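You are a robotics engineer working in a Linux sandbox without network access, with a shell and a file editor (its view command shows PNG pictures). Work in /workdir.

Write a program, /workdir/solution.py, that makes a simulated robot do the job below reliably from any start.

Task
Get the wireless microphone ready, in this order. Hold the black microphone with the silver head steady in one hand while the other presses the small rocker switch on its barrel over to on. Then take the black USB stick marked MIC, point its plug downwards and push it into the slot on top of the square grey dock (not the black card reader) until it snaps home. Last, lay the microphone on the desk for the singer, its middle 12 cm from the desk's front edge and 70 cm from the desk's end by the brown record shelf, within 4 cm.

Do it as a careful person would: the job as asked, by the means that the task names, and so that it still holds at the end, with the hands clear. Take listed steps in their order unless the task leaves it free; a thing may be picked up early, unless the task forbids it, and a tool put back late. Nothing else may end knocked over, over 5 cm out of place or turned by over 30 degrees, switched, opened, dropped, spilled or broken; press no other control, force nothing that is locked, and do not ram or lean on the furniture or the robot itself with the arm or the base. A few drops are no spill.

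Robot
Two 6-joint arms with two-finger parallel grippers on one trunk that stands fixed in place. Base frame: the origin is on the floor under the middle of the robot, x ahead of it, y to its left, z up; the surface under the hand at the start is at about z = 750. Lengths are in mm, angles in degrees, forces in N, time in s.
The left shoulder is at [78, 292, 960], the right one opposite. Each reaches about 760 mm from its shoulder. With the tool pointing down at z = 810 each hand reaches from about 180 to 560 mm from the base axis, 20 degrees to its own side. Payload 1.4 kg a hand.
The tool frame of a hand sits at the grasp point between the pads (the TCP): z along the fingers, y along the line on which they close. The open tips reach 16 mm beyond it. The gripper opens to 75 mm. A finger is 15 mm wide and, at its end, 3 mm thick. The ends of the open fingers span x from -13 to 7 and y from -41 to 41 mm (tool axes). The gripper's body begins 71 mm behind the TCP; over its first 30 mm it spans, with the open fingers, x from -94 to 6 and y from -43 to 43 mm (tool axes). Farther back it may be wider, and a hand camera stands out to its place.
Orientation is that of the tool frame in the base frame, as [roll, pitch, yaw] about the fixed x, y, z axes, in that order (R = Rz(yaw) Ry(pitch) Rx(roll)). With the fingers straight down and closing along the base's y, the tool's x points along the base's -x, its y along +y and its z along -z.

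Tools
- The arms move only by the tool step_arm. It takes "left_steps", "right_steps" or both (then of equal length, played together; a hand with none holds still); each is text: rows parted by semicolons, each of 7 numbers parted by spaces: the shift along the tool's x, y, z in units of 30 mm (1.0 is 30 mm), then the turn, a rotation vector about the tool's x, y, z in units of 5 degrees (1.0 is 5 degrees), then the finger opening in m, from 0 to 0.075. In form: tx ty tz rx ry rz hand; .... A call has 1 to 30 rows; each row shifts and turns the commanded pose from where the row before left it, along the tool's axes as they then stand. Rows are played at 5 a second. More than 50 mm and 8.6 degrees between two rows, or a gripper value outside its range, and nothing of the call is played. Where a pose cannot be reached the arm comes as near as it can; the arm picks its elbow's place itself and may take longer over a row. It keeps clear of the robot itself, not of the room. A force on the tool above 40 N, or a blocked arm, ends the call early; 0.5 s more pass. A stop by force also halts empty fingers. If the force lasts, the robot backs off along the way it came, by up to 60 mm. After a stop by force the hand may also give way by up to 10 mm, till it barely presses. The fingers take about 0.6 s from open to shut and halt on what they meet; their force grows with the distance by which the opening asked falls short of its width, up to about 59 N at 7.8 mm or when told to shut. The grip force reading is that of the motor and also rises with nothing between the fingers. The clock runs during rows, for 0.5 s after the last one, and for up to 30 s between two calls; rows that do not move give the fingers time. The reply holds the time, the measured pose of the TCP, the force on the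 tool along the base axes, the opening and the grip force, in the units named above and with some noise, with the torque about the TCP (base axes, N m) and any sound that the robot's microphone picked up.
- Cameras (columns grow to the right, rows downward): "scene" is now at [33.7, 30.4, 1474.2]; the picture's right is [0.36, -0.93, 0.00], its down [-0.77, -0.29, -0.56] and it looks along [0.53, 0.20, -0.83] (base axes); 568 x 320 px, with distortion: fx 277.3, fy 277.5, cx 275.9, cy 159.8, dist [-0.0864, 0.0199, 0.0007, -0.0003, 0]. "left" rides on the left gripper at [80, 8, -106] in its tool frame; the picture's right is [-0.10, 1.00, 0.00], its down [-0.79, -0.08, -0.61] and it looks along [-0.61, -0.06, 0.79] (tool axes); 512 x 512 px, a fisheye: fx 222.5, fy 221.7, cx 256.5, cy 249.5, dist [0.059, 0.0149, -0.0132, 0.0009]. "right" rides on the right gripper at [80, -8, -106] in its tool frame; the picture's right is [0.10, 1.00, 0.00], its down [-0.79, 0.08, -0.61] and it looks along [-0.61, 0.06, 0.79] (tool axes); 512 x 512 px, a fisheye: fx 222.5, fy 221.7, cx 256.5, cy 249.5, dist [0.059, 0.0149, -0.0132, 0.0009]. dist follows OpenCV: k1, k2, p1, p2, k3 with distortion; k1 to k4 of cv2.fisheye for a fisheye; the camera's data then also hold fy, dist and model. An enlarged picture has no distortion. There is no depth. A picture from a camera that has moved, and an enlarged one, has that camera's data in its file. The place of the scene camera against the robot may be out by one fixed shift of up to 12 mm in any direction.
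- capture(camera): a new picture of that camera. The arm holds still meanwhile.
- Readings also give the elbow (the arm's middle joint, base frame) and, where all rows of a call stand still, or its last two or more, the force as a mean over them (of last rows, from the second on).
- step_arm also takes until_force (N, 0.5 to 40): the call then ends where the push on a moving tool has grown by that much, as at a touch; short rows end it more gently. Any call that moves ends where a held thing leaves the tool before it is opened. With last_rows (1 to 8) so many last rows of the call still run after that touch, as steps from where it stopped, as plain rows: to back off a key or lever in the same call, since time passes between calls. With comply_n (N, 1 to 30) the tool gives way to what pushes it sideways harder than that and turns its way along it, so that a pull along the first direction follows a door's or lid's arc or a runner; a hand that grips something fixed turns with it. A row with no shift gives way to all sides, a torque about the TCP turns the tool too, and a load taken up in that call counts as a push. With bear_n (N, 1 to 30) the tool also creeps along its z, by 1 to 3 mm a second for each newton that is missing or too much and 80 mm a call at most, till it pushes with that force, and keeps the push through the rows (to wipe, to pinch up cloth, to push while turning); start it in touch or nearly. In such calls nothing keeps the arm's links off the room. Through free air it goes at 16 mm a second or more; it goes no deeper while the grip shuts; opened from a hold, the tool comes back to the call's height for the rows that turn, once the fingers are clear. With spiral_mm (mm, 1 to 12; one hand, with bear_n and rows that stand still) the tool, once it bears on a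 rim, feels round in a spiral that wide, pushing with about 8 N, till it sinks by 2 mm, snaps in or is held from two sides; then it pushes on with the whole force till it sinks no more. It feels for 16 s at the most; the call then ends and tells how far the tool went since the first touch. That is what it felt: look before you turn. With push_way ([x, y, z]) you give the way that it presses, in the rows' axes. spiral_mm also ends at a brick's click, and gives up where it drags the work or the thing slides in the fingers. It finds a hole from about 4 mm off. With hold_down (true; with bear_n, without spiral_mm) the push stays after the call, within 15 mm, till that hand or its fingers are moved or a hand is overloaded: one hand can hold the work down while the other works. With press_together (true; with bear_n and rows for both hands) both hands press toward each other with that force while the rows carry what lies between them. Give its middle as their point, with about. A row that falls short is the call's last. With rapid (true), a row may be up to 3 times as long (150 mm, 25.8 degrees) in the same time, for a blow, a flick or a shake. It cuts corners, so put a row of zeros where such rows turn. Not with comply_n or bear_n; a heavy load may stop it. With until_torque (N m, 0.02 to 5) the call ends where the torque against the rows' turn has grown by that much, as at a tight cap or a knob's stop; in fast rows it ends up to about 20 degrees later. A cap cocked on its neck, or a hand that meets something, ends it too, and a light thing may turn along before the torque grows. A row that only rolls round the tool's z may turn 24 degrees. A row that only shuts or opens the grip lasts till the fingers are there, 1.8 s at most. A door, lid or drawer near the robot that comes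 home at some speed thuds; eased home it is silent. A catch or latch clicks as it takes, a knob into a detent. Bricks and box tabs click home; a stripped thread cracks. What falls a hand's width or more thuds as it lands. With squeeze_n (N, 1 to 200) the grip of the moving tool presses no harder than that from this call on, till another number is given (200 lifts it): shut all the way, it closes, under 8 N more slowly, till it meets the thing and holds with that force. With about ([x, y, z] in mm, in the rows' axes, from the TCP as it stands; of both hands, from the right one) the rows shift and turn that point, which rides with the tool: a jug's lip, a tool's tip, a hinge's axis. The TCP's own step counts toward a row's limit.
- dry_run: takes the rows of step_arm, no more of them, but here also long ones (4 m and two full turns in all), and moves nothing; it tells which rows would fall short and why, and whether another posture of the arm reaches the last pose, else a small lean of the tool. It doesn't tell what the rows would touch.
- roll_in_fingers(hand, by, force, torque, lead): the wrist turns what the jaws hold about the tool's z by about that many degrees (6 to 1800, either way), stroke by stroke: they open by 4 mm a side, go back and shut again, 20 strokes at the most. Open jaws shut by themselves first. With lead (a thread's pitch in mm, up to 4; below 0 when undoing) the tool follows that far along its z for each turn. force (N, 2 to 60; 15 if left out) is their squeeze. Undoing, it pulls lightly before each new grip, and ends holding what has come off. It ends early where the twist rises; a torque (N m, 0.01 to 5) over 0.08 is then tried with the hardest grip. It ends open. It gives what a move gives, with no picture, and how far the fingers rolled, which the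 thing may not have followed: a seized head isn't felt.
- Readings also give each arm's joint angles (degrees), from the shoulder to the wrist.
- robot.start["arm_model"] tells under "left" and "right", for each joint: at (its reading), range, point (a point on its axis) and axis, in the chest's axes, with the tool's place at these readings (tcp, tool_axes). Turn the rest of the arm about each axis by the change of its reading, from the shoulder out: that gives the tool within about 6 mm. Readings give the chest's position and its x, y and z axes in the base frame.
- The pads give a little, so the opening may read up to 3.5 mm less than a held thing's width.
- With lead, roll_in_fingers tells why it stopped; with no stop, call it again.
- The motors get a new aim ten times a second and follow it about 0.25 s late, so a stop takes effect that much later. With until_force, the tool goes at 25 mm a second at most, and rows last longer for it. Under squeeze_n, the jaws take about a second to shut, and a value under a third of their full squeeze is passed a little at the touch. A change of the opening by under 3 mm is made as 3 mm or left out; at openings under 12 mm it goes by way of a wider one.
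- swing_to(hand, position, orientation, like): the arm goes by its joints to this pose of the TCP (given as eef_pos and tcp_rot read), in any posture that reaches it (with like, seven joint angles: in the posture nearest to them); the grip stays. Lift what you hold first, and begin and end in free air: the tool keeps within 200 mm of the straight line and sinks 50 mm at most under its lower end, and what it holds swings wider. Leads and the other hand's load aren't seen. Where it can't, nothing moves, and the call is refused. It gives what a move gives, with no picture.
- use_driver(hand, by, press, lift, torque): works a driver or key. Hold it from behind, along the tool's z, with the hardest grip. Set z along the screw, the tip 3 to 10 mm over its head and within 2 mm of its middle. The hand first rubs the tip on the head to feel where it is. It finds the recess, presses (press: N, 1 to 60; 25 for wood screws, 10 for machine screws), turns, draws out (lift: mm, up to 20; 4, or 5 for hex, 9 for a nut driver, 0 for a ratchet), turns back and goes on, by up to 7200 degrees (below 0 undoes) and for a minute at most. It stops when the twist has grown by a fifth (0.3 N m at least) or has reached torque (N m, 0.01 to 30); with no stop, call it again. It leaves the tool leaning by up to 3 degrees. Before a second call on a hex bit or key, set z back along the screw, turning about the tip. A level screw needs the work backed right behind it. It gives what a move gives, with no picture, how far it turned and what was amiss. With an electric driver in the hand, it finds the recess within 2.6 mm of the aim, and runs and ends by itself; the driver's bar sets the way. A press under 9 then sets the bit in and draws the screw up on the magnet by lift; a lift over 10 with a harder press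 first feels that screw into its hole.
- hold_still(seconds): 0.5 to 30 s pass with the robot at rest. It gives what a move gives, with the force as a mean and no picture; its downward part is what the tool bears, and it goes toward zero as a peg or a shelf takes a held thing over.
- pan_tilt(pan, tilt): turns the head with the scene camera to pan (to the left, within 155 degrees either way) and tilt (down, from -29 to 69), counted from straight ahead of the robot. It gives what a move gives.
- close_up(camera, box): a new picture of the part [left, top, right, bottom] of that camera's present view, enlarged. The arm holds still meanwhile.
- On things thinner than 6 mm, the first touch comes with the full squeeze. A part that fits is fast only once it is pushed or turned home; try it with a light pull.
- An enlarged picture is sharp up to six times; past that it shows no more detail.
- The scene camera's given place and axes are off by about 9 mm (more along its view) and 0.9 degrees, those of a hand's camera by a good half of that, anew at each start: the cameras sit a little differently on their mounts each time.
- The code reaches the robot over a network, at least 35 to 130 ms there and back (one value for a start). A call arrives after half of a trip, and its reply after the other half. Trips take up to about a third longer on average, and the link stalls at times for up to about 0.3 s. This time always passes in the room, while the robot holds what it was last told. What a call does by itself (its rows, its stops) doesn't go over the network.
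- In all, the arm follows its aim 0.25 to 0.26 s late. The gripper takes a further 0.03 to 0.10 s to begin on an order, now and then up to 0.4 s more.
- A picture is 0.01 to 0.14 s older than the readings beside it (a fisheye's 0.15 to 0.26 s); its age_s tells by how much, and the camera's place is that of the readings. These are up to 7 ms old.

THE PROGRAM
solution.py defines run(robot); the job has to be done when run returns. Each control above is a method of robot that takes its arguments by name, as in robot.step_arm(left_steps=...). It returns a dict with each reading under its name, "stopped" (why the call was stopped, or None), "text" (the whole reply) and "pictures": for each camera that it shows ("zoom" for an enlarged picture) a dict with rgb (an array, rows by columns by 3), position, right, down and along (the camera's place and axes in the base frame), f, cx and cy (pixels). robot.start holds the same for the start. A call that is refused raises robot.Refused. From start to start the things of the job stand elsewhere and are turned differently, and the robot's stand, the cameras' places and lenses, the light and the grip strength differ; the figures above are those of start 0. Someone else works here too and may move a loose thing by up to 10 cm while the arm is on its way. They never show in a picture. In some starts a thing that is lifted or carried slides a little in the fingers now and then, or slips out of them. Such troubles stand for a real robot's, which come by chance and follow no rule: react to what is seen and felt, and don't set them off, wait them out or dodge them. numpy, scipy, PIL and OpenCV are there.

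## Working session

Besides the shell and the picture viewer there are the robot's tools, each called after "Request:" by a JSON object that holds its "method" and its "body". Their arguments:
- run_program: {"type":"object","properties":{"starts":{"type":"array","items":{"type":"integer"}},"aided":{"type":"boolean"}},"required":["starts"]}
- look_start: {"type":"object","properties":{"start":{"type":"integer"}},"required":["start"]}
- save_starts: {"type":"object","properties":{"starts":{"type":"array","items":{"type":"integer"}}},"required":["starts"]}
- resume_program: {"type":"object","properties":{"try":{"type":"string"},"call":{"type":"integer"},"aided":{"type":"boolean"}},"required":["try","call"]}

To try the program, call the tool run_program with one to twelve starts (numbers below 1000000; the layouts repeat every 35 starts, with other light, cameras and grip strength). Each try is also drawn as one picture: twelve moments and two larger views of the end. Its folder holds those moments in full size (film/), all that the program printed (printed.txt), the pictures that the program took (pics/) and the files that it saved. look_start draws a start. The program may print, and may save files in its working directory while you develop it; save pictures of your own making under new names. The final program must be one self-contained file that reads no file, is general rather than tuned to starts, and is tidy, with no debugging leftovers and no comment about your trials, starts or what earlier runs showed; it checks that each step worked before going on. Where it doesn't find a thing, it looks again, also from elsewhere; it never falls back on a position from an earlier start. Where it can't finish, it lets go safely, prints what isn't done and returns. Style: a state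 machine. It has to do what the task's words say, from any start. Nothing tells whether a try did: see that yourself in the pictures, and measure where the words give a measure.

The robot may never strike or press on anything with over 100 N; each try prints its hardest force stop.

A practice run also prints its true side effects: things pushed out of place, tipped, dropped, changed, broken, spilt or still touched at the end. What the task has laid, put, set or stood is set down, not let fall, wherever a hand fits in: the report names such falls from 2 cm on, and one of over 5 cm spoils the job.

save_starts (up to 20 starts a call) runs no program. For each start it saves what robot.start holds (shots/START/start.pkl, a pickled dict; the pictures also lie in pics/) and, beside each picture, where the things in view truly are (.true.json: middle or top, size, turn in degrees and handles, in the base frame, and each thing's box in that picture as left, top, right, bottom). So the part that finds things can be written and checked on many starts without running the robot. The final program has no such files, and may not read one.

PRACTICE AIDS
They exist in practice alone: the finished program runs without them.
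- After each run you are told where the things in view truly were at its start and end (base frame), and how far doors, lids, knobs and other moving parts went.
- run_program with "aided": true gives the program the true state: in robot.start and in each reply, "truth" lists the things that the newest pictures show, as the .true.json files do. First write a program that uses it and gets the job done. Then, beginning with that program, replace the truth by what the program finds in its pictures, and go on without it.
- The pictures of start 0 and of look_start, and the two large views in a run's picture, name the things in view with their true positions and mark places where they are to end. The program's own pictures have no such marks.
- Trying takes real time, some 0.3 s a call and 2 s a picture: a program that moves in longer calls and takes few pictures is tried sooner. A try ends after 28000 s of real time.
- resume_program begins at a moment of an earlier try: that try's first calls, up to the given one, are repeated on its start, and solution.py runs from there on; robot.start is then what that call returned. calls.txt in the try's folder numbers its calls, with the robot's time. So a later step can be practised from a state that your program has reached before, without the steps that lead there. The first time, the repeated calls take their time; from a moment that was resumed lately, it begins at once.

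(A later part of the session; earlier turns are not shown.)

```bash
cd /workdir; cat src/p5*.py; cat dev/build.sh dev/debug.py dev/snap.py dev/ed.py dev/brief.sh dev/few.py
```

```text
# ---------------------------------------------------------------- choosing poses

SINGERS_PLACE = np.array([700.0, 120.0, 0.0])  # from the desk's corner by the shelf
WAITING_PLACE = np.array([790.0, 110.0, 45.0])
PARKED = {side: leaning(-UP, -AHEAD, 0, np.zeros(3), np.array(place))
          for side, place in (("left", (250, 470, 1030)), ("right", (230, -500, 1030)))}


def optimise(merit, low, high, draws=250):
    """The values between low and high with the best merit, by random draws that close in; and that merit."""
    dice = np.random.default_rng(0)
    low, high = np.array(low, float), np.array(high, float)
    best, top = None, -np.inf
    for width, count in ((None, draws), (0.25, 80), (0.1, 80), (0.04, 60)):
        for _ in range(count):
            values = np.clip(dice.normal(best, width * (high - low)), low, high) if width else dice.uniform(low, high)
            value = merit(*values)
            if value > top:
                best, top = values, value
    return best, top


def mic_grip(lean):
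    """The tool across the barrel's tail and leant toward it, with the tips below the axis."""
    return leaning(-UP, -AHEAD, lean, TIP, np.array([-76.0, 0, -13.5]))


def lifted(mic):
    """Just off the desk; the head is held higher, as it sags."""
    return mic.moved(40 * UP, -8 * np.cross(UP, mic.R[:, 0]))


def plan_rest(thing, obstacles):
    """A place near a thing's own with room to lay it down."""
    places = [thing.place.moved((x, y, 0)) for x in range(-30, 31, 10) for y in range(-30, 31, 10)]
    return max(places, key=lambda place: min(thing.body.at(place).gap(obstacles), 25) - thing.place.gap_to(place)[0] / 4)


def plan_laying(mic, grip, place, desk, obstacles):
    """How the microphone is best turned at a place."""

    def laid(yaw):
        return mic.moved((place - mic.p) * [1, 1, 0], yaw * UP)

    def merit(yaw):
        body = MIC_BODY.at(laid(yaw))
        room = min(room_for("left", 60, obstacles, laid(yaw) @ grip.inv()), body.gap(obstacles), desk.margin(body.centres).min())
        return min(room, 20) - abs(yaw) / 20

    return laid(max(range(-60, 91, 5), key=merit))


def plan_press(mic, hold, desk, obstacles):
    """Where the left hand offers the microphone, and the right hand's pose on the end of its switch."""
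    left, right = hand_body(32).at(hold.inv()), hand_body(0)

    def poses(x, y, yaw, roll, side, lean):
        offered = mic.moved((x, y, 0), yaw * UP) @ Pose(R=turn((roll - roll_of(mic)) * AHEAD))
        offered = lifted(offered)
        return offered, leaning(-UP, heading(side), lean, FINGER_END, offered @ PRESS_POINT)

    def merit(x, y, yaw, roll, side, lean):
        offered, tool = poses(x, y, yaw, roll, side, lean)
        reach = min(slack("left", offered @ hold.inv()), slack("right", tool, tool.moved(60 * UP)))
        if reach < 0:
            return reach - 100
        body = MIC_BODY.at(offered)
        way = body + MIC_BODY.at(mic.line_to(offered, np.hypot(x, y) / 1.9 + 1, 90)[0])
        room = min(reach, left.at(offered).gap(right.at(tool)) / 1.5, right.at(tool).gap(obstacles), left.at(offered).height(),
                   way.gap(obstacles) + 15 - min(5, MIC_BODY.at(mic).gap(obstacles)), desk.margin(body.centres).min())
        across = abs(tool.R[:, 1] @ offered.R[:, 0])
        backdrop = body.at(Pose(40 * unit(offered.p - tool @ LENS))).gap(obstacles)
        return min(room, 14) + min(backdrop, 15) / 5 + 10 * across - np.hypot(x, y) / 60 - abs(yaw) / 20 - abs(roll) / 10 - abs(lean - 20) / 4

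    return poses(*optimise(merit, (-200, -200, -35, -25, -200, 0), (80, 80, 35, 25, -60, 52), 600)[0])


SEATED = Pose(15 * UP, np.column_stack([-UP, -AHEAD, LEFT]))  # the stick in the dock
PLUG = 27 * AHEAD
PAD = np.array([-3.0, 0.0, 11.5])
STEEP = 55  # the least lean at which a hand that points along the stick can take it off the desk


def tail_grip(side, lean):
    """The tool on the stick's tail, pointing to the plug and leant toward the side that a roll would turn up."""
    return Pose(R=turn(-side * AHEAD)) @ leaning(AHEAD, UP, lean, PAD, np.array([-13.0, 0, 0]))


def desk_grip(roll, camera, lean, along):
    """The tool across the stick as it lies, with its camera toward the plug (+1) or the tail (-1)."""
    low = 9.5 if roll % 180 else 4.5
    grip = leaning(-UP, camera * AHEAD, lean, TIP, np.array([along, 0, -low]))
    return Pose(R=turn(-roll * AHEAD)) @ grip.moved(max(0.0, -low - (grip @ HEEL)[2]) * UP)


def room_for(side, opening, obstacles, tool, lift=70):
    """The least of the joints' slack and the hand's clearances, at a pose and above it."""
    reach = slack(side, tool, tool.moved(lift * UP))
    if reach < 0:
        return reach - 100
    hand = hand_body(opening).at(tool)
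    return min(reach, hand.gap(obstacles), hand.height() + 12)


CORNERS = [np.array([x, y, 0.0]) for x in (-1, 1) for y in (-1, 1)]


def entering(corner, share, plug):
    """The stick with its plug at a place on the dock, tipped by a share of the tilt that makes a corner of the plug lead."""
    R = turn(np.cross(UP, corner) * 14 * share) @ SEATED.R
    return Pose(plug - R @ PLUG, R)


def corner_room(dock, corner, grip, obstacles):
    """The room for the right hand while this corner leads; its camera has to look down on the dock."""
    tool = entering(corner, 1, 0 * UP) @ grip
    return min(room_for("right", 20, obstacles, dock @ tool, 15), ((tool @ LENS)[2] - 25) / 2)


def plan_corners(dock, hold, obstacles):
    """The corners that can lead, best first: the arm drags the plug more surely away from its shoulder."""
    outward = heading(bearing(dock.p - SHOULDERS["right"]))
    rooms = [(corner_room(dock, corner, hold.inv(), obstacles), corner) for corner in CORNERS]
    rooms.sort(key=lambda item: -min(item[0], 8) - 2 * outward @ dock.R @ item[1])
    return [corner for room, corner in rooms if room >= min(5, rooms[0][0])]


def plan_insertion(dock, obstacles, up):
    """For each side of the stick, the right hand's best lean toward it, best first. The side that is up is taken
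    straight off the desk."""
    plans = []
    for side in (0, 90, 180, -90):
        for lean in (STEEP,) if side == up else range(20, 56, 5):
            grip = tail_grip(side, lean)
            tipped = max(corner_room(dock, corner, grip, obstacles) for corner in CORNERS)
            room = min(room_for("right", 20, obstacles, dock @ SEATED @ grip, 60), tipped + 2)
            plans.append((min(room, 20) - abs(lean - 30) / 4, side, lean))
    return sorted(plans, reverse=True)


def plan_handover(left_grip, right_grip, desk, obstacles):
    """Where the left hand offers the stick to the right one."""
    left, right = hand_body(20).at(left_grip), hand_body(54).at(right_grip)
    hands = left + right + right.at(Pose(-45 * right_grip.R[:, 2])) + STICK_BODY

    def offered(x, y, height, yaw, pitch, roll):
        return flat((x, y, DESK + height), yaw) @ Pose(R=turn(pitch * LEFT) @ turn(roll * AHEAD))

    def merit(*values):
        stick = offered(*values)
        tool = stick @ right_grip
        reach = min(slack("left", stick @ left_grip), slack("right", tool, tool.moved(-45 * tool.R[:, 2])))
        if reach < 0:
            return reach - 100
        body = hands.at(stick)
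        lens, tips = stick @ left_grip @ LENS, tool @ (TIP - np.outer([0, 35, 70], UP))
        behind = lens + (tips - lens) * ((lens[2] - DESK) / np.maximum(lens[2] - tips[:, 2], 1))[:, None]
        backdrop = min(Balls(behind, np.full(3, 30.0)).gap(obstacles), desk.margin(behind).min() - 30, 10)
        return min(reach, body.gap(obstacles) - 10, body.height() - 5, desk.margin(stick.p) / 3, 20) + backdrop / 6 - values[2] / 20

    return offered(*optimise(merit, (300, -150, 25, -30, 0, -60), (500, 100, 110, 130, 75, 60), 1500)[0])


def plan_move(stick, side, grip, wanted, desk, obstacles):
    """Where one hand should lay the stick for a wanted (side, grip) to take it; and the room that this leaves."""

    def laid(x, y, yaw):
        return stick_lying((x, y), yaw, round(roll_of(stick) / 90) * 90)

    def merit(*values):
        pose = laid(*values)
        room = min(room_for(side, 40, obstacles, pose @ grip), room_for(wanted[0], 40, obstacles, pose @ wanted[1]),
                   STICK_BODY.at(pose).gap(obstacles) - 20, desk.margin(pose.p) - 50)
        return min(room, 18) - np.dot(stick.gap_to(pose), (1 / 40, 1 / 30))

    values, top = optimise(merit, (*(stick.p[:2] - 200), -180), (*(stick.p[:2] + 200), 180), 800)
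    return top, laid(*values)
#!/bin/bash
# build.sh [experiment.py] -> solution.py with debug hooks;  build.sh final -> tidy program; build.sh resume RUN N [experiment.py]
cd /workdir
if [ "$1" = final ]; then cat src/p*.py | grep -vE '^\s*(say|tr|peek)\(' > solution.py
elif [ "$1" = resume ]; then R=$(ls -d /workdir/runs/$2*|head -1); (cat src/p*.py ${4:+dev/$4}; echo "RESUME='$R/snap$3.pkl'"; cat dev/debug.py) > solution.py; basename $R; grep "== snap $3 " $R/log.txt
else cat src/p*.py ${1:+dev/$1} dev/debug.py > solution.py; fi
python3 -m py_compile solution.py


# ================================================================ debug hooks (dev only)
import pickle, time
np.set_printoptions(precision=1, suppress=True, linewidth=200)
FITS, SHEET = [], []
def _name(shape): return {id(S.solids[0]):n for S,n in ((MIC,'mic'),(STICK,'stick'),(DOCK,'dock'),(SWITCH_OFF,'off'),(SWITCH_ON,'on'))}.get(id(shape.solids[0]),'other')
def _pic(v): return dict(rgb=v.rgb,position=v.eye,right=v.axes[0],down=v.axes[1],along=v.axes[2],f=v.focal[0],cx=v.centre[0],cy=v.centre[1])
def note(view,shape,pose,score,guess=None,covers=(),spread=None,radius=None):
    im=(255*(view.rgb[:,:,::-1]/255.)**0.7).astype(np.uint8)
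    for u in view.project(pose@shape.edges(view,pose,4.0,covers)[0]):
        if view.shows(u): im[int(round(u[1])),int(round(u[0]))]=(0,0,255)
    cv2.putText(im,f'{len(FITS)} {_name(shape)} {score:.2f} t{LINK[0].readings["t"]:.0f}',(4,20),0,0.7,(255,255,0),2)
    cv2.imwrite(f'fit{len(FITS):02d}.png',im)
    g=guess or pose
    FITS.append(dict(name=_name(shape),pic=_pic(view),pose=(pose.p,pose.R),guess=(g.p,g.R),covers=list(covers),spread=spread,radius=radius,score=score,t=LINK[0].readings['t'],readings={k:v for k,v in LINK[0].readings.items() if k not in('pictures','truth','arm_model')}))
    if guess is not None: LOG.write(f'   fit {len(FITS)-1} {_name(shape)} {score:.2f} {guess.way_to(pose)[0]} {guess.way_to(pose)[1]}\n')
LOG=open('log.txt','w',buffering=1); LINK=[None]
_locate,_find_switch=locate,find_switch
def locate(view,shape,guess,spread,radius,covers=(),**k):
    pose,score=_locate(view,shape,guess,spread,radius,covers,**k)
    if view.rgb.shape[0]==512: note(view,shape,pose,score,guess,covers,spread,radius)
    return pose,score
def find_switch(view,mic,state,rolls):
    r=_find_switch(view,mic,state,rolls); note(view,state,*r,mic); return r
_call=Link.call
def _logged(self,control,**a):
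    LINK[0]=self; r=_call(self,control,**a); self.count=getattr(self,'count',0)+1
    if 'truth' in r: self.truth={**getattr(self,'truth',{}),**{t['name']:t for t in r['truth']}}
    seen=self.__dict__.setdefault('seen',{})
    for t in r.get('truth',()):
        if t['name'] in('wireless microphone','microphone receiver','usb dock') and np.linalg.norm(np.array(t['centre'])-seen.get(t['name'],0))>(4 if t['name']=='usb dock' else 8):
            seen[t['name']]=np.array(t['centre']); LOG.write(f"   T {t['name'].split()[-1]} {[int(x) for x in t['centre']]} yaw {t['yaw']} tilt {t.get('tilt')}\n")
    if 'left_eef_pos' in r and control!='hold_still':
        std=('eef_pos','tcp_rot','ft_force','moment','_opening','finger_force','joint angles','elbow','chest','head pan','joints allow','mean force')
        extra=[l for l in r['text'].split('\n') if not any(k in l[:30] for k in std) and not l.startswith('t:')]
        h='left' if 'left_steps' in a else 'right'; o={k:v for k,v in a.items() if 'steps' not in k}
        LOG.write(f"{self.count} {r['t']:.1f} {h[0]} n{a.get(h+'_steps','').count(';')+1} {o or ''} {r[h+'_eef_pos']} {r[h+'_tcp_rot']} F{r[h+'_ft_force']} o{r[h+'_opening']}/{r[h+'_finger_force']} {extra or ''}\n")
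    return r
Link.call=_logged
def tr(job,tag,cam='left'):
    link=job.link
    if 'truth' not in link.robot.start: return
    link.call('capture',camera=cam); t=link.truth; m,s=t['wireless microphone'],t.get('microphone switch'); a=s['axis']; p=job.mic.pose
    say(tag,'true',m['centre'],'tilt',m['tilt'],'roll',round(np.degrees(np.arcsin(a[2]/np.linalg.norm(a)))),'yaw',round(bearing(a))-90,'sw',s['centre'],s['now'],'| believed',p.p,'pitch',round(np.degrees(np.arcsin(p.R[2,0]))),'roll',round(roll_of(p)),'yaw',round(bearing(p.R[:,0])),'sw',p@SWITCH)
peek=note
def say(*a): LOG.write('# '+' '.join(str(x) for x in a)+'\n')
_G=globals(); SNAPS=[0]
class _P(pickle.Pickler):
    def persistent_id(self,o):
        if o is self.robot: return 'robot'
        if isinstance(o,(type,Shape,Balls)):
            for k,v in _G.items():
                if v is o and k[0]!='_' and k not in('Rotation',): return k
class _U(pickle.Unpickler):
    def persistent_load(self,k): return self.robot if k=='robot' else _G[k]
def _wrap(name):
    f=getattr(Job,name)
    def g(self):
        if not (RESUME and SNAPS[0]==0):
            with open(f'snap{SNAPS[0]}.pkl','wb') as fh: p=_P(fh); p.robot=self.link.robot; p.dump((self,name))
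        LOG.write(f'== snap {SNAPS[0]} {name} call {getattr(self.link,"count",0)} t {self.link.readings["t"]}\n'); SNAPS[0]+=1
        try: return f(self)
        except Setback as e: LOG.write(f'!! {name}: {e}\n'); raise
    g.__name__=name; setattr(Job,name,g)
RESUME=globals().get('RESUME')
if 'Job' in _G:
    _names=[n for n in Job.__dict__ if n[0]!='_']
    for _n in _names[_names.index('clear_hands'):]:
        if Job.__dict__[_n].__code__.co_argcount==1: _wrap(_n)
    if RESUME:
        def _init(self,robot):
            with open(RESUME,'rb') as fh: u=_U(fh); u.robot=robot; job,name=u.load()
            self.__dict__.update(job.__dict__); self.link.readings=robot.start if 'left_eef_pos' in robot.start else self.link.readings; LINK[0]=self.link
            self.clear_hands=lambda: (self.__dict__.pop('clear_hands'),getattr(self,globals().get('GOTO') or name))[1]
        Job.__init__=_init
_run=run
def run(robot):
    try: _run(robot)
    finally: pickle.dump(FITS,open('fits.pkl','wb'))
import lib,pickle,glob
from lib import *
class _U(pickle.Unpickler):
    def persistent_load(self,k): return None if k=='robot' else getattr(lib,k)
def snap(run,n): return _U(open(glob.glob(f'/workdir/runs/{run}*')[0]+f'/snap{n}.pkl','rb')).load()[0]
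def readings(run,side):
    import re
    out={}
    for l in open(glob.glob(f'/workdir/runs/{run}*')[0]+'/log.txt'):
        m=re.match(r'(\d+) \S+ '+side[0]+r' n\d+ .*?(\[.*?\]) (\[.*?\]) F(\[.*?\])',l)
        if m: out[int(m[1])]=(Pose(eval(m[2]),Rotation.from_euler('xyz',eval(m[3]),degrees=True).as_matrix()),eval(m[4]))
    return out
import glob
def sub(part,old,new):
    path=glob.glob(f'/workdir/src/p{part}*.py')[0] if isinstance(part,int) else part
    s=open(path).read(); assert s.count(old)==1,(path,old,s.count(old)); open(path,'w').write(s.replace(old,new))
def between(part,first,last,new):
    path=glob.glob(f'/workdir/src/p{part}*.py')[0] if isinstance(part,int) else part
    s=open(path).read(); a=s.index(first); b=s.index(last,a+1) if last else len(s); open(path,'w').write(s[:a]+new+s[b:])
#!/bin/bash
# brief.sh RUN: states with their weakest fits, setbacks and key notes
cd /workdir; for R in $(ls -d runs/$1*); do echo "--- $R"; python3 - $R <<'PY'
import sys,re
out=[];cur=None
for l in open(sys.argv[1]+'/log.txt'):
    l=re.sub(r'\s+',' ',l.strip()).replace('[ ','[').replace(' ]',']')
    if l.startswith('=='):
        w=l.split(); out.append(f'\n{w[2]}:{w[3]}@{w[5]}')
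    elif l.startswith('fit'):
        w=l.split(); out.append(f' {w[1]}{w[2][:2]}{w[3][1:]}')
    elif l.startswith('!!'): out.append(' '+l[:150])
    elif l.startswith(('# insertion','# move','# miss','# upright','# pressed')): out.append(' <'+l[2:75]+'>')
    elif l.startswith('# find'): out.append(' f'+l.split(']')[1].split()[0])
print(''.join(out).replace('\n',' | '))
PY
done
MOST_SETBACKS=2
```

```bash
cd /workdir; cat src/p6*.py
```

```text
# ---------------------------------------------------------------- the job

HEAD_POSES = (3, 54), (-10, 50), (14, 58)
MOST_SETBACKS = 12


class Job:
    """The state machine: each state is a method that does its step, checks it and names the next state."""

    def __init__(self, robot):
        self.link = Link(robot)
        self.left, self.right = Arm(self.link, "left"), Arm(self.link, "right")
        self.mic = Thing("microphone", MIC, MIC_BODY)
        self.stick = Thing("MIC stick", STICK, STICK_BODY)
        self.dock = Thing("dock", DOCK, DOCK_BODY)
        self.desk = self.clutter = self.right_grip = self.press = self.corner = None
        self.switched = self.plugged = self.laid = False
        self.setbacks = self.blind_looks = self.presses = self.entries = self.layings = 0
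        self.laying_bias = np.zeros(3)

    # ---- helpers

    def obstacles(self, *but):
        """All that is in the way, but for these things and arms and what the arms hold."""
        but += tuple(arm.thing for arm in but if isinstance(arm, Arm))
        parts = [part for part in (self.mic, self.stick, self.dock, self.left, self.right) if part not in but]
        return sum((part.balls() for part in parts), self.clutter or Balls())

    def park(self, arm):
        if arm.reading.gap_to(PARKED[arm.side])[0] > 20:
            arm.travel(PARKED[arm.side].moved(arm.shift, arm.turn), self.obstacles(arm))

    def find(self, thing, finder, whole, places, margin):
        best = 0.45
        for place in places:
            pose, score = finder(View(self.link.enlarge("scene", whole, place[None], margin)), place)
            say("find", thing.name, place, round(score, 2), pose and (pose.p, round(bearing(pose.R[:, 0])), round(roll_of(pose))))
            if score > best:
                thing.place, best = pose, score
            if best > 0.6:
                break
        if best == 0.45:
            self.blind_looks += 1
            raise Setback(f"the {thing.name} is not in sight")

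    def pick(self, arm, thing, grip, opening, widths, height=30):
        goal = thing.pose @ grip
        arm.asked_opening = opening
        arm.travel(goal.moved((height + 45) * UP), self.obstacles(arm))
        arm.sight(thing, 50, 4)
        arm.move(goal.moved(height * UP), tries=2)
        arm.sight(thing, 12, 1)
        arm.move(goal.moved(18 * UP), step=10, tries=2)
        arm.touch_down(goal)
        say("touched", arm.shift, arm.turn, arm.pose @ TIP - goal @ TIP)
        arm.fingers(0)
        if not widths[0] < arm.opening < widths[1]:
            raise Setback(f"the {arm.side} hand has missed the {thing.name}")
        arm.take(thing)

    def set_down(self, arm, place, opening):
        """The desk takes the weight before the fingers open, and they open a little at first: round things roll."""
        goal = place @ arm.grip.inv()
        arm.move(goal.moved(10 * UP), step=6, tries=2)
        arm.move(goal, step=3, within=3, tries=2)
        resting, loaded, arm.lead = arm.joints(goal), arm.lead, np.zeros(6)
        arm.way[:] = 0
        arm.send([tool_at(arm.side, resting + lead) for lead in np.linspace(loaded, arm.lead, 5)])
        arm.thing.place = place
        arm.release(arm.opening + 4)
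        arm.fingers(opening)
        arm.move(arm.pose.moved(70 * UP), within=15)

    def see_switch(self, doubt):
        """The right hand takes its bearings from the held microphone and its switch; tells by how much the switch
        looks more on than off."""
        left, right, mic = self.left, self.right, self.mic
        right.sight(mic, doubt, doubt / 8)
        view = right.look((mic.pose @ SWITCH)[None], 30)
        (off, off_fit), (on, on_fit) = (find_switch(view, mic.pose, state, range(-40, 41, 10)) for state in (SWITCH_OFF, SWITCH_ON))
        if max(on_fit, off_fit) > 0.65:
            seen = on if on_fit > off_fit else off
            left.hold = left.hold @ Pose(R=turn(roll_of(mic.pose.inv() @ seen) * AHEAD))
            right.shift += mic.pose @ SWITCH - seen @ SWITCH
            return on_fit - off_fit
        return 0.0

    def over_switch(self, height):
        aside = (0, -2, 2)[self.presses % 3]
        return self.press.moved(self.mic.pose @ (PRESS_POINT + (aside, 0, height)) - self.press @ FINGER_END)

    def plug_in_dock(self):
        return self.dock.pose.inv() @ (self.stick.pose @ PLUG)

    def bear_down(self, steps):
        """Leads the stick through poses on the dock, each with a push into it."""
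        right = self.right
        push = right.push(right.hold @ PLUG, -self.dock.pose.R[:, 2])
        right.follow([right.joints(self.dock.pose @ stick @ right.hold.inv()) for stick, _ in steps], [force * push for _, force in steps])
        say("plug", self.plug_in_dock(), SEATED.way_to(self.dock.pose.inv() @ self.stick.pose)[1], right.shift)

    def see_plug(self):
        """Where the plug is against the slot."""
        self.right.sight(self.dock, 8, 1)
        say("seen", self.plug_in_dock())
        return self.plug_in_dock()

    # ---- states

    def clear_hands(self):
        for arm in (self.right, self.left):
            if arm.pose.p[2] < DESK + 200:
                arm.move(arm.pose.moved((-30, 0, 70)), within=20)
            self.park(arm)
        return self.survey

    def survey(self):
        pan, tilt = HEAD_POSES[self.blind_looks % len(HEAD_POSES)]
        self.link.call("pan_tilt", pan=pan, tilt=tilt)
        self.link.call("hold_still", seconds=0.6)
        whole = View(self.link.call("capture", camera="scene")["pictures"]["scene"])
        desk = Desk(whole, self.desk and self.desk.corner)
        if not self.right.thing:
            self.find(self.mic, find_mic, whole, desk.spots(180, 34, 3), 100)
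        if not self.plugged:
            self.find(self.dock, find_dock, whole, desk.spots(66, 66, 5, grey=True), 70)
        if self.right.thing:
            return self.aim_stick
        if not self.plugged:
            self.find(self.stick, find_stick, whole, desk.spots(50, 18, 8), 40)
        self.desk, self.clutter = desk, desk.clutter(self.mic.balls() + self.dock.balls() + self.stick.balls())
        say("goal", desk.corner @ SINGERS_PLACE)
        if self.plugged:
            return self.check_place
        return self.take_stick if self.switched else self.gauge_cameras

    def gauge_cameras(self):
        for arm in (self.right, self.left):
            if arm.lens_shift is None:
                spot = self.desk.corner @ SINGERS_PLACE
                side = heading(bearing(SHOULDERS[arm.side] - spot))
                arm.asked_opening = 50
                arm.travel(leaning(-UP, side, 10, TIP, spot + 80 * side + 80 * UP), self.obstacles(arm))
                arm.gauge_camera()
                self.park(arm)
        return self.take_mic

    def take_mic(self):
        left, mic, obstacles = self.left, self.mic, self.obstacles(self.mic, self.left)
        grips = [(room_for("left", 60, obstacles, mic.pose @ mic_grip(lean)), lean) for lean in (45, 30, 15, 0)]
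        room, lean = max(grips, key=lambda item: min(item[0], 10) + item[1] / 30)
        say("mic grips", grips)
        if room < 0:
            raise Setback("the left hand does not reach the microphone")
        self.pick(left, mic, mic_grip(lean), 60, (27, 37), 65)
        left.move(lifted(mic.place) @ left.grip.inv(), step=6, tries=3)
        return self.lay_mic if self.plugged else self.offer_mic

    def offer_mic(self):
        left, right = self.left, self.right
        offered, self.press = plan_press(self.mic.place, left.hold, self.desk, self.obstacles(left, right))
        left.move(offered @ left.hold.inv(), step=12, tries=3)
        left.relax()
        right.asked_opening = 0
        right.travel(self.press.moved(60 * UP), self.obstacles(right))
        right.sight(self.mic, 70, 5)
        self.switched = self.see_switch(30) > 0.1
        return self.return_mic if self.switched else self.press_switch

    def press_switch(self):
        left, right = self.left, self.right
        for doubt, height in ((20, 25), (10, 9)):
            right.move(self.over_switch(height), step=6, tries=3)
            self.see_switch(doubt)
        right.trim(FINGER_END, self.over_switch(6) @ FINGER_END, 1.2, tries=4)
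        say("tip", self.mic.pose.inv() @ (right.pose @ FINGER_END) - PRESS_POINT)
        right.follow([right.joints(self.over_switch(height)) for height in (4, 2, 0, -1)])
        holding, touching, outward = joints_for("left", left.aim), joints_for("right", right.aim), self.mic.pose.R[:, 2]

        def squeeze(*forces):
            """Both hands share the push, and the left one rises by what the microphone gives in its pads."""
            self.link.play({right: [tool_at("right", touching + force * right.push(FINGER_END, -outward)) for force in forces],
                            left: [tool_at("left", holding + force * left.push(left.hold @ PRESS_POINT, outward)).moved(3 * force * UP)
                                   for force in forces]})

        self.link.sounds = ""
        for force in (0.8, 1.5, 2.2, 3.0, 3.8):
            squeeze(force, force)
            if "click" in self.link.sounds:
                break
        tr(self, f"pressed {force}", "right")
        squeeze(force / 2, 0)
        right.move(self.over_switch(25), step=8, tries=2)
        self.switched = self.see_switch(30) > (-0.08 if "click" in self.link.sounds else 0.1)
        self.presses += 1
        if not self.switched and self.presses % 3 == 0:
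            raise Setback("the switch has not gone over")
        return self.return_mic if self.switched else self.press_switch

    def return_mic(self):
        left, right = self.left, self.right
        right.move(right.pose.moved(50 * UP), within=15)
        right.forget_bearings()
        self.park(right)
        self.put_back(left)
        return self.survey

    def put_back(self, arm):
        place = plan_rest(arm.thing, self.obstacles(arm))
        raised = (lifted(place) if arm.thing is self.mic else place).moved(12 * UP)
        arm.move(arm.pose.moved(12 * UP), step=6, tries=1)
        arm.travel(raised @ arm.grip.inv(), self.obstacles(arm))
        self.set_down(arm, place, 60 if arm.thing is self.mic else 40)
        self.park(arm)

    def take_stick(self):
        stick, obstacles = self.stick, self.obstacles(self.stick, self.left, self.right)
        up = round(roll_of(stick.pose) / 90) * 90
        up = 180 if up == -180 else up
        widths = (4, 12) if up % 180 else (14, 22)
        _, side, lean = plan_insertion(self.dock.pose, obstacles, up)[0]
        self.right_grip = tail_grip(side, lean)
        taker, grip = (self.right, desk_grip(up, 1, STEEP - 90, -5)) if side == up else (self.left, desk_grip(up, -1, 5, 4))
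        say("insertion", _, side, lean, "room", room_for(taker.side, 40, obstacles, stick.pose @ grip))
        if room_for(taker.side, 40, obstacles, stick.pose @ grip) > 8:
            self.pick(taker, stick, grip, 40, widths)
            taker.move(taker.pose.moved(30 * UP), step=10, within=8)
            return self.aim_stick if taker is self.right else self.hand_over
        moves = []
        for arm in (self.left, self.right):
            for camera in (-1, 1):
                room, hold = max(((room_for(arm.side, 40, obstacles, stick.pose @ hold) - lean / 9, hold) for lean in (0, 15, 30)
                                  for hold in [desk_grip(up, camera, lean, -6)]), key=lambda item: item[0])
                if room > 0:
                    merit, pose = plan_move(stick.pose, arm.side, hold, (taker.side, grip), self.desk, obstacles)
                    moves.append((min(room, merit), arm, hold, pose))
        if not moves:
            raise Setback("neither hand reaches the MIC stick")
        _, arm, hold, pose = max(moves, key=lambda move: move[0])
        say("move stick", _, arm.side, stick.pose.way_to(pose))
        self.pick(arm, stick, hold, 40, widths)
        arm.move(arm.pose.moved(15 * UP), step=8, within=6)
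        arm.travel(pose.moved(15 * UP) @ arm.grip.inv(), self.obstacles(arm))
        self.set_down(arm, pose, 40)
        self.park(arm)
        return self.survey

    def hand_over(self):
        """The left hand's camera, which has the desk behind both, guides the right hand onto the stick."""
        left, right, stick = self.left, self.right, self.stick
        offered = plan_handover(left.hold.inv(), self.right_grip, self.desk, self.obstacles(left, right))
        left.forget_bearings()
        left.travel(offered @ left.hold.inv(), self.obstacles(left))
        left.relax()
        left.gauge_hold(6)
        right.asked_opening = 54
        goal = stick.pose @ self.right_grip
        right.travel(goal.moved(-70 * goal.R[:, 2]), self.obstacles(right))
        for doubt, back in ((40, 32), (12, 6), (6, 0)):
            left.guide(right, doubt)
            right.move(goal.moved(-back * goal.R[:, 2]), step=8, within=2.5, tries=3)
        right.fingers(0)
        if right.opening < 4:
            raise Setback("the right hand has missed the MIC stick")
        right.take(stick)
        left.release(40)
        left.move(left.pose.moved(-60 * left.pose.R[:, 2]), within=15)
        self.park(left)
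        return self.aim_stick

    def aim_stick(self):
        right, dock = self.right, self.dock
        right.gauge_hold(10)
        right.travel(dock.pose @ SEATED.moved(67 * UP) @ right.hold.inv(), self.obstacles(right))
        right.sight(dock, 50, 5)
        right.move(dock.pose @ SEATED.moved(37 * UP) @ right.hold.inv(), step=8, tries=2)
        right.sight(dock, 12, 1.5)
        right.gauge_hold(6)
        return self.enter_slot

    def enter_slot(self):
        """A corner of the tilted plug is drawn over the dock till it drops into the slot."""
        right, dock = self.right, self.dock
        corners = plan_corners(dock.pose, right.hold, self.obstacles(right, dock))
        corner = self.corner = corners[self.entries // 2 % len(corners)]
        say("corners", *corners)
        self.entries += 1
        start = corner * (-4, -3, 0)
        right.move(dock.pose @ entering(corner, 1, start + 9 * UP) @ right.hold.inv(), step=5, within=3, tries=2)
        right.gauge_hold(3)
        if np.linalg.norm((self.see_plug() - start)[:2]) > 2:
            right.move(dock.pose @ entering(corner, 1, start + 7 * UP) @ right.hold.inv(), step=3, tries=1)
            self.see_plug()
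        self.bear_down([(entering(corner, 1, start + height * UP), force) for height, force in ((5, 0), (3, 0), (2, 0.1), (1, 0.5), (0, 0.8))])
        for drag in range(5):
            plug = self.see_plug()
            if plug[2] < 0.3:
                return self.straighten
            if drag == 4 or (plug * corner).max() > 4.5:
                return self.withdraw_plug
            pull = (corner * (2 + 2 * drag) + np.clip(-plug, -6, 6) * (1, 1, 0)) * (0.2 if plug[2] > 2.6 else 1)
            self.bear_down([(entering(corner, 1, plug + share * pull - 2.5 * UP), 1 + 0.1 * drag) for share in (0.4, 0.7, 0.85, 1)])

    def withdraw_plug(self):
        right = self.right
        right.move(right.pose.moved(-(12 - self.plug_in_dock()[2]) * self.stick.pose.R[:, 0]), step=3, tries=3)
        if self.entries % 6 == 0:
            raise Setback("the plug does not go into the slot")
        right.sight(self.dock, 15, 2)
        return self.enter_slot

    def straighten(self):
        """The corner is kept against the slot's walls while the stick comes upright and sinks."""
        place = self.plug_in_dock()
        for shares in np.linspace(11 / 12, 0, 12).reshape(3, 4):
            place[2] = self.plug_in_dock()[2] - 1
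            self.bear_down([(entering(self.corner, share, place + 3 * share * self.corner), 1.3) for share in shares])
        self.bear_down([(entering(self.corner, 0, self.plug_in_dock()), force) for force in (2, 2.5, 3)])
        self.right.sight(self.dock, 12, 2)
        say("upright", self.plug_in_dock())
        return self.push_home if self.plug_in_dock()[2] < -2 else self.withdraw_plug

    def push_home(self):
        """Each push rises and falls within one call, so that the soft arm is never left straining."""
        self.link.sounds = ""
        upright = entering(self.corner, 0, self.plug_in_dock())
        for peak in (10, 12, 14, 15):
            self.bear_down([(upright, 2 + share * (peak - 2)) for share in (0.25, 0.5, 0.7, 0.85, 1, 1, 0.7, 0.4, 0.15, 0)])
            if "snap" in self.link.sounds:
                break
        self.bear_down([(entering(self.corner, 0, self.plug_in_dock()), force) for force in (1, 0.5)])
        return self.leave_stick if "snap" in self.link.sounds else self.withdraw_plug

    def leave_stick(self):
        right = self.right
        right.relax()
        self.plugged, self.stick.place = True, self.dock.pose @ SEATED
        right.release(36)
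        right.move(right.pose.moved(-25 * right.pose.R[:, 2] + 45 * UP), step=8, within=15)
        right.forget_bearings()
        self.park(right)
        return self.survey

    def check_place(self):
        miss = (self.desk.corner @ SINGERS_PLACE - self.mic.pose.p) * [1, 1, 0]
        say("miss", miss)
        self.laid = self.layings > 0 and np.linalg.norm(miss) < 10 + 5 * self.layings
        if self.laid or self.layings > 4:
            return None
        if self.layings and np.linalg.norm(miss) < 40:
            self.laying_bias += 0.7 * miss
        return self.take_mic

    def lay_mic(self):
        left, obstacles = self.left, self.obstacles(self.left)
        place = plan_laying(self.mic.place, left.grip, self.desk.corner @ SINGERS_PLACE + self.laying_bias, self.desk, obstacles)
        left.travel(lifted(place) @ left.grip.inv(), obstacles)
        self.set_down(left, place, 60)
        self.layings += 1
        self.park(left)
        return self.survey

    def recover(self):
        """Frees the hands, but for a stick in the right one, which waits low over the desk; then looks again."""
        left, right = self.left, self.right
        for arm in (right, left):
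            if arm.thing and arm.opening < 3:
                arm.release(0)
            if not arm.thing:
                arm.lead[:] = 0
                if arm.pose.p[2] < DESK + 200:
                    if arm.opening > 3:
                        arm.fingers(max(arm.asked_opening, min(arm.opening + 25, 75)))
                    arm.move(arm.pose.moved(-30 * arm.pose.R[:, 2] + 35 * UP), within=20, tries=2)
                arm.forget_bearings()
                self.park(arm)
        if left.thing:
            self.put_back(left)
        if right.thing:
            side = heading(bearing(SHOULDERS["right"] - self.desk.corner @ WAITING_PLACE))
            right.move(right.pose.moved(30 * UP), within=20)
            right.travel(leaning(-UP, side, 25, right.hold @ PLUG, self.desk.corner @ WAITING_PLACE), self.obstacles(right))
            right.forget_bearings()
        return self.survey if self.setbacks <= MOST_SETBACKS else self.give_up

    def give_up(self):
        right = self.right
        if right.thing:
            right.move(right.pose.moved((DESK + 3 - (self.stick.pose @ PLUG)[2]) * UP), step=5, tries=2)
            right.release(40)
            right.move(right.pose.moved(70 * UP), within=20)
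            self.park(right)
        return None


def run(robot):
    job = Job(robot)
    state = job.clear_hands
    while state and job.setbacks < MOST_SETBACKS + 4:
        try:
            state = state()
        except Setback as setback:
            print(f"{state.__name__}: {setback}")
            job.setbacks += 1
            state = job.recover
    for done, step in ((job.switched, "switch the microphone on"), (job.plugged, "plug the MIC stick into the dock"),
                       (job.laid, "lay the microphone at the singer's place")):
        print("done:" if done else "NOT done:", step)
```

```bash
cd /workdir; cat dev/t26.py dev/t22.py dev/lib.py dev/sheet.py dev/e15.py dev/e13.py; dev/brief.sh 044
```

```text
from lib import *
from dbg import tile,pic
import pickle
P=lambda t:Pose(*t)
def variant(k):
    def unshadowed(self):
        hue = cv2.GaussianBlur(np.log((self.rgb[..., 0] + np.float32(3)) / (self.rgb[..., 2] + np.float32(3))), (0, 0), 1.5)
        dim, lit = np.percentile(self.level, [30, 85])
        desk = np.median(hue[self.level >= lit])
        warm = 2 + 3 * (hue - desk) / np.clip(desk - np.percentile(hue[self.level <= dim], 15), 0.12, 0.3)
        if k: warm=cv2.erode(warm,cv2.getStructuringElement(cv2.MORPH_ELLIPSE,(k,k)))
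        return 1.5 * cv2.GaussianBlur(np.clip(np.maximum(warm, 3 * self.level / lit - 1.9), 0, 1), (0, 0), 0.6)
    View.unshadowed=unshadowed
H=[]
for run in ('044_start1','044_start10','044_start13','044_start5','039_start3','037_start0'):
    F=pickle.load(open(f'/workdir/runs/{run}/fits.pkl','rb')); m=[(run,i,f) for i,f in enumerate(F) if f['name']=='mic' and f['score']>0.4]
    H+=[x for x in m if x[2]['readings']['left_opening']>40]+[x for x in m if x[2]['readings']['left_opening']<40][::4]
for k in (0,3,5,7):
    variant(k); S=[]
    for run,place in (('044_start5',(532,113,750)),('044_start10',(532,113,750)),('044_start1',(600,110,750)),('044_start13',(532,43,750))):
        v=View(pic(sorted(glob.glob(f'/workdir/runs/{run}/pics/*zoom*.png'))[0])); p,s=find_mic(v,np.array(place,float)); q,s2=refine(v,MIC,p,p,(200,200,200,.1,1,3)); q,s2=refine(v,MIC,q,q,(200,200,200,.1,1,3)); S.append(f'{s:.2f}/{q.p[2]-p.p[2]:.0f}')
    out={0:[],1:[],2:[]}
    for run,i,f in H:
        v=View(f['pic']); g=P(f['pose']); q,s=refine(v,MIC,g,g,(8,8,8,.1,2,2),f['covers'])
        out[2 if f['readings']['left_opening']<40 else int(f['radius']<30)].append((s,(q.p-g.p)@unit(g.p-v.eye)))
    print(k,S,*[f'{np.mean(o,0)[0]:.2f} min {np.min(o,0)[0]:.2f} d{np.mean(o,0)[1]:.1f} |' for o in out.values()])
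from lib import *
from dbg import tile
import pickle
P=lambda t:Pose(*t)
F=pickle.load(open(glob.glob(f'/workdir/runs/{sys.argv[1]}*')[0]+'/fits.pkl','rb')); ims=[]
for a in map(int,sys.argv[2:]):
    f=F[a]; v=View(f['pic']); g=P(f['guess']); sh={'stick':STICK,'mic':MIC,'dock':DOCK,'other':DOCK_CLOSE}[f['name']]
    p,s=locate(v,sh,g,f['spread'],f['radius'],f['covers']); print(a,round(f['score'],2),round(s,2),g.R.T@g.way_to(p)[0],g.R.T@g.way_to(p)[1])
    im=(255*(v.rgb[:,:,::-1]/255.)**0.6).astype(np.uint8)
    for u in v.project(p@sh.edges(v,p,3.0,f['covers'])[0]):
        if v.shows(u): im[int(round(u[1])),int(round(u[0]))]=(0,0,255)
    ims.append(im)
cv2.imwrite('v.png',tile(ims,3))
import glob,sys
for _f in sorted(glob.glob('/workdir/src/p*.py')): exec(compile(open(_f).read(),_f,'exec'))
np.set_printoptions(precision=1,suppress=True,linewidth=200)
import sys,glob,cv2,numpy as np
from dbg import tile
run=glob.glob(f'/workdir/runs/{sys.argv[1]}*')[0]; cols=int(sys.argv[2]); sc=float(sys.argv[3])
fs=[f'{run}/fit{int(k):02d}.png' for k in sys.argv[4:]] or sorted(glob.glob(run+'/fit*.png'))
cv2.imwrite('/workdir/dev/v.png',tile([cv2.resize(cv2.imread(f),None,fx=sc,fy=sc,interpolation=cv2.INTER_AREA) for f in fs],cols))
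def press_switch(self):
    left, right = self.left, self.right
    for doubt, height in ((20, 25), (10, 9)):
        right.move(self.over_switch(height), step=6, tries=3)
        self.see_switch(doubt)
    right.trim(FINGER_END, self.over_switch(6) @ FINGER_END, 1.2, tries=4)
    say("tip", self.mic.pose.inv() @ (right.pose @ FINGER_END) - PRESS_POINT)
    right.follow([right.joints(self.over_switch(height)) for height in (4, 2, 0, -1)])
    holding, touching, outward = joints_for("left", left.aim), joints_for("right", right.aim), self.mic.pose.R[:, 2]
    def squeeze(*forces):
        self.link.play({right: [tool_at("right", touching + force * right.push(FINGER_END, -outward)) for force in forces],
                        left: [tool_at("left", holding + force * left.push(left.hold @ PRESS_POINT, outward)).moved(3 * force * UP) for force in forces]})
    for force in (0,0.8, 1.5, 2.2, 3.0, 3.8):
        squeeze(force, force)
        for arm in (right,left):
            v=arm.look((self.mic.pose@SWITCH)[None],25); note(v,SWITCH_OFF,self.mic.pose,force)
        tr(self, f"pressed {force}", "right"); say('tip',self.mic.pose.inv() @ (right.pose @ FINGER_END) - PRESS_POINT, 'F', self.link.readings['right_ft_force'])
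        if "click" in self.link.sounds: break
Job.press_switch=press_switch
def recover(self): return None
Job.recover=recover
def survey(self): return None
Job.survey=survey
--- runs/044_start1
 | 0:clear_hands@0 | 1:survey@7 f0.71 f0.96 f0.9 | 2:gauge_cameras@13 0ot.00 1ot.96 | 3:take_mic@25 2mi.94 3mi.71 | 4:offer_mic@40 4mi.67 5mi.77 6of.82 7on.72 | 5:press_switch@49 8mi.83 9of.87 10on.65 11mi.81 12of.81 13on.62 !! press_switch: a move fell short: stopped in row 2 (left hand): the arm was blocked; the commanded pose is now the measured one | 6:recover@66 | 7:survey@87 f0.76 f0.96 f0.9 | 8:gauge_cameras@93 | 9:take_mic@93 14mi.92 15mi.64 16mi.70 | 10:offer_mic@116 17mi.87 18mi.84 19of.80 20on.63 | 11:press_switch@125 21mi.82 22of.84 23on.66 24mi.82 25of.80 26on.75 <pressed 3.8 true [411.0, -52.0, 793.0] tilt 83 roll -5 yaw -74 sw [406.0,> 27mi.82 28of.84 29on.68 | 12:press_switch@146 30mi.84 31of.80 32on.66 33mi.80 34of.79 35on.73 <pressed 3.8 true [410.0, -55.0, 796.0] tilt 83 roll -5 yaw -74 sw [405.0,> 36mi.87 37of.86 38on.68 | 13:press_switch@167 39mi.79 40of.79 41on.67 42mi.82 43of.79 44on.68 <pressed 3.8 true [411.0, -56.0, 796.0] tilt 84 roll -6 yaw -74 sw [406.0,> 45mi.84 46of.87 47on.69 !! press_switch: the switch has not gone over | 14:recover@187 | 15:survey@205 f0.78 f0.96 f0.9 | 16:gauge_cameras@211 | 17:take_mic@211 48mi.97 49mi.67 | 18:offer_mic@232 50mi.89 51mi.87 52of.86 53on.68 | 19:press_switch@242 54mi.88 55of.83 56on.64 57mi.85 58of.82 59on.72 <pressed 3.8 true [482.0, 5.0, 791.0] tilt 90 roll -12 yaw -72 sw [478.0, > 60mi.79 61of.87 62on.74 | 20:press_switch@265 63mi.86 64of.86 65on.76 66mi.85 67of.62 68on.49 <pressed 3.8 true [481.0, 3.0, 785.0] tilt 97 roll -12 yaw -71 sw [478.0, > 69mi.74 70of.76 71on.60 | 21:press_switch@286 72mi.83 73of.59 74on.44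 75mi.72 76of.69 77on.51 <pressed 2.2 true [483.0, 3.0, 785.0] tilt 97 roll -11 yaw -71 sw [480.0, > 78mi.77 79of.42 80on.61 | 22:return_mic@308 | 23:survey@326 f0.82 f0.96 f0.9 | 24:take_stick@332 <insertion 13.75 0 55 room 8.631410386245703> 81st.92 82st.89 | 25:aim_stick@346 83st.95 84do.75 85ot.83 86st.92 | 26:enter_slot@357 87st.87 88ot.88 89ot.87 90ot.86 91ot.87 | 27:straighten@372 92ot.69 <upright [-0.8 0.3 -9.4]> | 28:push_home@378 | 29:withdraw_plug@383 93ot.81 | 30:enter_slot@387 94st.81 95ot.88 96ot.87 97ot.87 98ot.87 | 31:straighten@401 99ot.68 <upright [0.3 -0. -9.9]> | 32:push_home@407 | 33:leave_stick@410 | 34:survey@415 f0.79 | 35:check_place@419 <miss [-181.5 -185.5 -0.]> | 36:take_mic@419 100mi.97 101mi.71 !! take_mic: a move fell short: stopped in row 6 (left hand): the held thing left the tool; the commanded pose is now the measured one | 37:recover@441 | 38:give_up@448
--- runs/044_start10
 | 0:clear_hands@0 | 1:survey@2 f0.59 f0.0 f0.6 f0.95 f0.51 f0.59 f0.91 | 2:gauge_cameras@12 0ot.98 1ot.00 | 3:take_mic@20 2mi.79 3mi.56 4mi.72 | 4:offer_mic@35 5mi.96 6mi.90 7of.82 8on.70 | 5:press_switch@43 9mi.89 10of.82 11on.68 12mi.89 13of.82 14on.76 <pressed 3.8 true [437.0, -15.0, 815.0] tilt 81 roll -9 yaw -85 sw [437.0,> 15mi.91 16of.85 17on.69 | 6:press_switch@65 18mi.91 19of.82 20on.70 21mi.89 22of.82 23on.66 <pressed 3.8 true [438.0, -15.0, 799.0] tilt 99 roll -8 yaw -82 sw [439.0,> 24mi.57 25of.74 26on.63 | 7:press_switch@88 27mi.56 28mi.80 29of.85 30on.68 31mi.82 32of.65 33on.45 <pressed 3.8 true [435.0, -14.0, 793.0] tilt 103 roll -9 yaw -82 sw [436.0> 34mi.86 35of.77 36on.52 !! press_switch: the switch has not gone over | 8:recover@111 | 9:survey@124 f0.59 f0.44 f0.6 f0.95 f0.5 f0.58 f0.91 | 10:gauge_cameras@134 | 11:take_mic@134 37mi.95 38mi.60 39mi.74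 | 12:offer_mic@149 40mi.95 41mi.87 42of.89 43on.70 | 13:press_switch@159 44mi.87 45of.86 46on.83 47mi.85 48of.93 49on.67 <pressed 3.8 true [458.0, 20.0, 814.0] tilt 88 roll -9 yaw -37 sw [441.0, > 50mi.87 51of.96 52on.73 | 14:press_switch@180 53mi.85 54of.83 55on.67 56mi.85 57of.83 58on.65 <pressed 3.8 true [453.0, 22.0, 793.0] tilt 103 roll -9 yaw -35 sw [441.0,> 59mi.86 60of.87 61on.63 | 15:press_switch@203 62mi.79 63of.83 64on.57 65mi.86 66of.69 67on.63 <pressed 3.8 true [453.0, 16.0, 799.0] tilt 103 roll -10 yaw -36 sw [441.0> 68mi.85 69of.79 70on.59 !! press_switch: the switch has not gone over | 16:recover@228 | 17:survey@244 f0.6 f0.95 f0.49 f0.58 f0.91 | 18:gauge_cameras@252 | 19:take_mic@252 71mi.94 72mi.54 73mi.74 | 20:offer_mic@270 74mi.97 75mi.91 76of.89 77on.70 | 21:press_switch@278 78mi.91 79of.87 80on.78 81mi.90 82of.82 83on.79 <pressed 3.8 true [441.0, 5.0, 807.0] tilt 89 roll -12 yaw -76 sw [439.0, > 84mi.90 85of.87 86on.66 | 22:press_switch@299 87mi.90 88of.79 89on.64 90mi.91 91of.74 92on.66 <pressed 3.8 true [441.0, 3.0, 797.0] tilt 102 roll -10 yaw -74 sw [440.0,> 93mi.74 94of.85 95on.72 | 23:press_switch@321 96mi.76 97of.66 98on.48 99mi.68 100of.66 101on.52 <pressed 3.8 true [439.0, 4.0, 794.0] tilt 104 roll -11 yaw -73 sw [439.0,> 102mi.80 103of.67 104on.45 !! press_switch: the switch has not gone over | 24:recover@346 | 25:give_up@359
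--- runs/044_start13
 | 0:clear_hands@0 | 1:survey@2 f0.82 f0.88 f0.94 | 2:gauge_cameras@8 0ot.84 1ot.67 | 3:take_mic@16 2mi.64 3mi.63 4mi.71 | 4:offer_mic@30 5mi.91 6mi.86 7of.89 8on.62 | 5:press_switch@38 9mi.91 10of.87 11on.67 12mi.88 13of.89 14on.68 <pressed 3.8 true [446.0, -45.0, 793.0] tilt 102 roll -13 yaw -73 sw [446.> 15mi.23 !! press_switch: the right hand does not see the microphone where it should be | 6:recover@59 | 7:survey@72 f0.9 f0.89 f0.94 | 8:gauge_cameras@78 | 9:take_mic@78 16mi.94 17mi.63 18mi.74 | 10:offer_mic@95 19mi.94 20mi.91 21of.89 22on.74 | 11:press_switch@104 23mi.86 24of.92 25on.73 26mi.86 27of.83 28on.70 <pressed 3.0 true [462.0, -50.0, 785.0] tilt 97 roll 7 yaw -60 sw [450.0, > 29mi.63 30of.76 31on.89 | 12:return_mic@126 | 13:survey@139 f0.89 f0.9 f0.94 | 14:take_stick@145 <insertion 13.75 90 55 room -190.0> <move stick 9.616847739428312 right (array([-34.1, 23.6, 0.]), array([0. ,> 32st.96 33st.95 | 15:survey@169 f0.88 f0.9 f0.94 | 16:take_stick@175 <insertion 13.75 90 55 room 12.074928030826086> 34st.90 35st.91 | 17:hand_over@186 36st.97 37ot.98 38ot.76 39ot.99 40ot.69 41ot.00 42ot.70 | 18:aim_stick@208 43st.71 44do.67 45ot.75 46st.96 | 19:enter_slot@218 47st.07 48st.25 !! enter_slot: the right hand does not see the MIC stick where it should be | 20:recover@221 | 21:survey@223 f0.88 | 22:aim_stick@227 49st.93 50do.64 51ot.72 52st.98 | 23:enter_slot@237 53st.17 54st.50 55ot.85 56ot.73 57ot.75 58ot.74 59ot.74 60ot.74 | 24:withdraw_plug@258 61ot.78 | 25:enter_slot@261 62st.32 63st.48 64ot.83 65ot.83 66ot.83 67ot.82 | 26:straighten@276 68ot.59 69ot.59 <upright [0.1 -0.9 -9.9]> | 27:push_home@282 | 28:leave_stick@286 | 29:survey@290 f0.88 | 30:check_place@294 <miss [-154.3 -164.3 -0.]> | 31:take_mic@294 70mi.51 !! take_mic: the left hand does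 not see the microphone where it should be | 32:recover@297 | 33:give_up@300
--- runs/044_start5
 | 0:clear_hands@0 | 1:survey@2 f0.6 f0.5 f0.0 f0.81 f0.94 | 2:gauge_cameras@10 0ot.87 1ot.00 | 3:take_mic@18 2mi.45 !! take_mic: the left hand does not see the microphone where it should be | 4:recover@21 | 5:survey@24 f0.6 f0.81 f0.94 | 6:gauge_cameras@30 | 7:take_mic@30 3mi.46 !! take_mic: the left hand does not see the microphone where it should be | 8:recover@33 | 9:survey@36 f0.61 f0.82 f0.94 | 10:gauge_cameras@42 | 11:take_mic@42 4mi.46 !! take_mic: the left hand does not see the microphone where it should be | 12:recover@45 | 13:give_up@48
```

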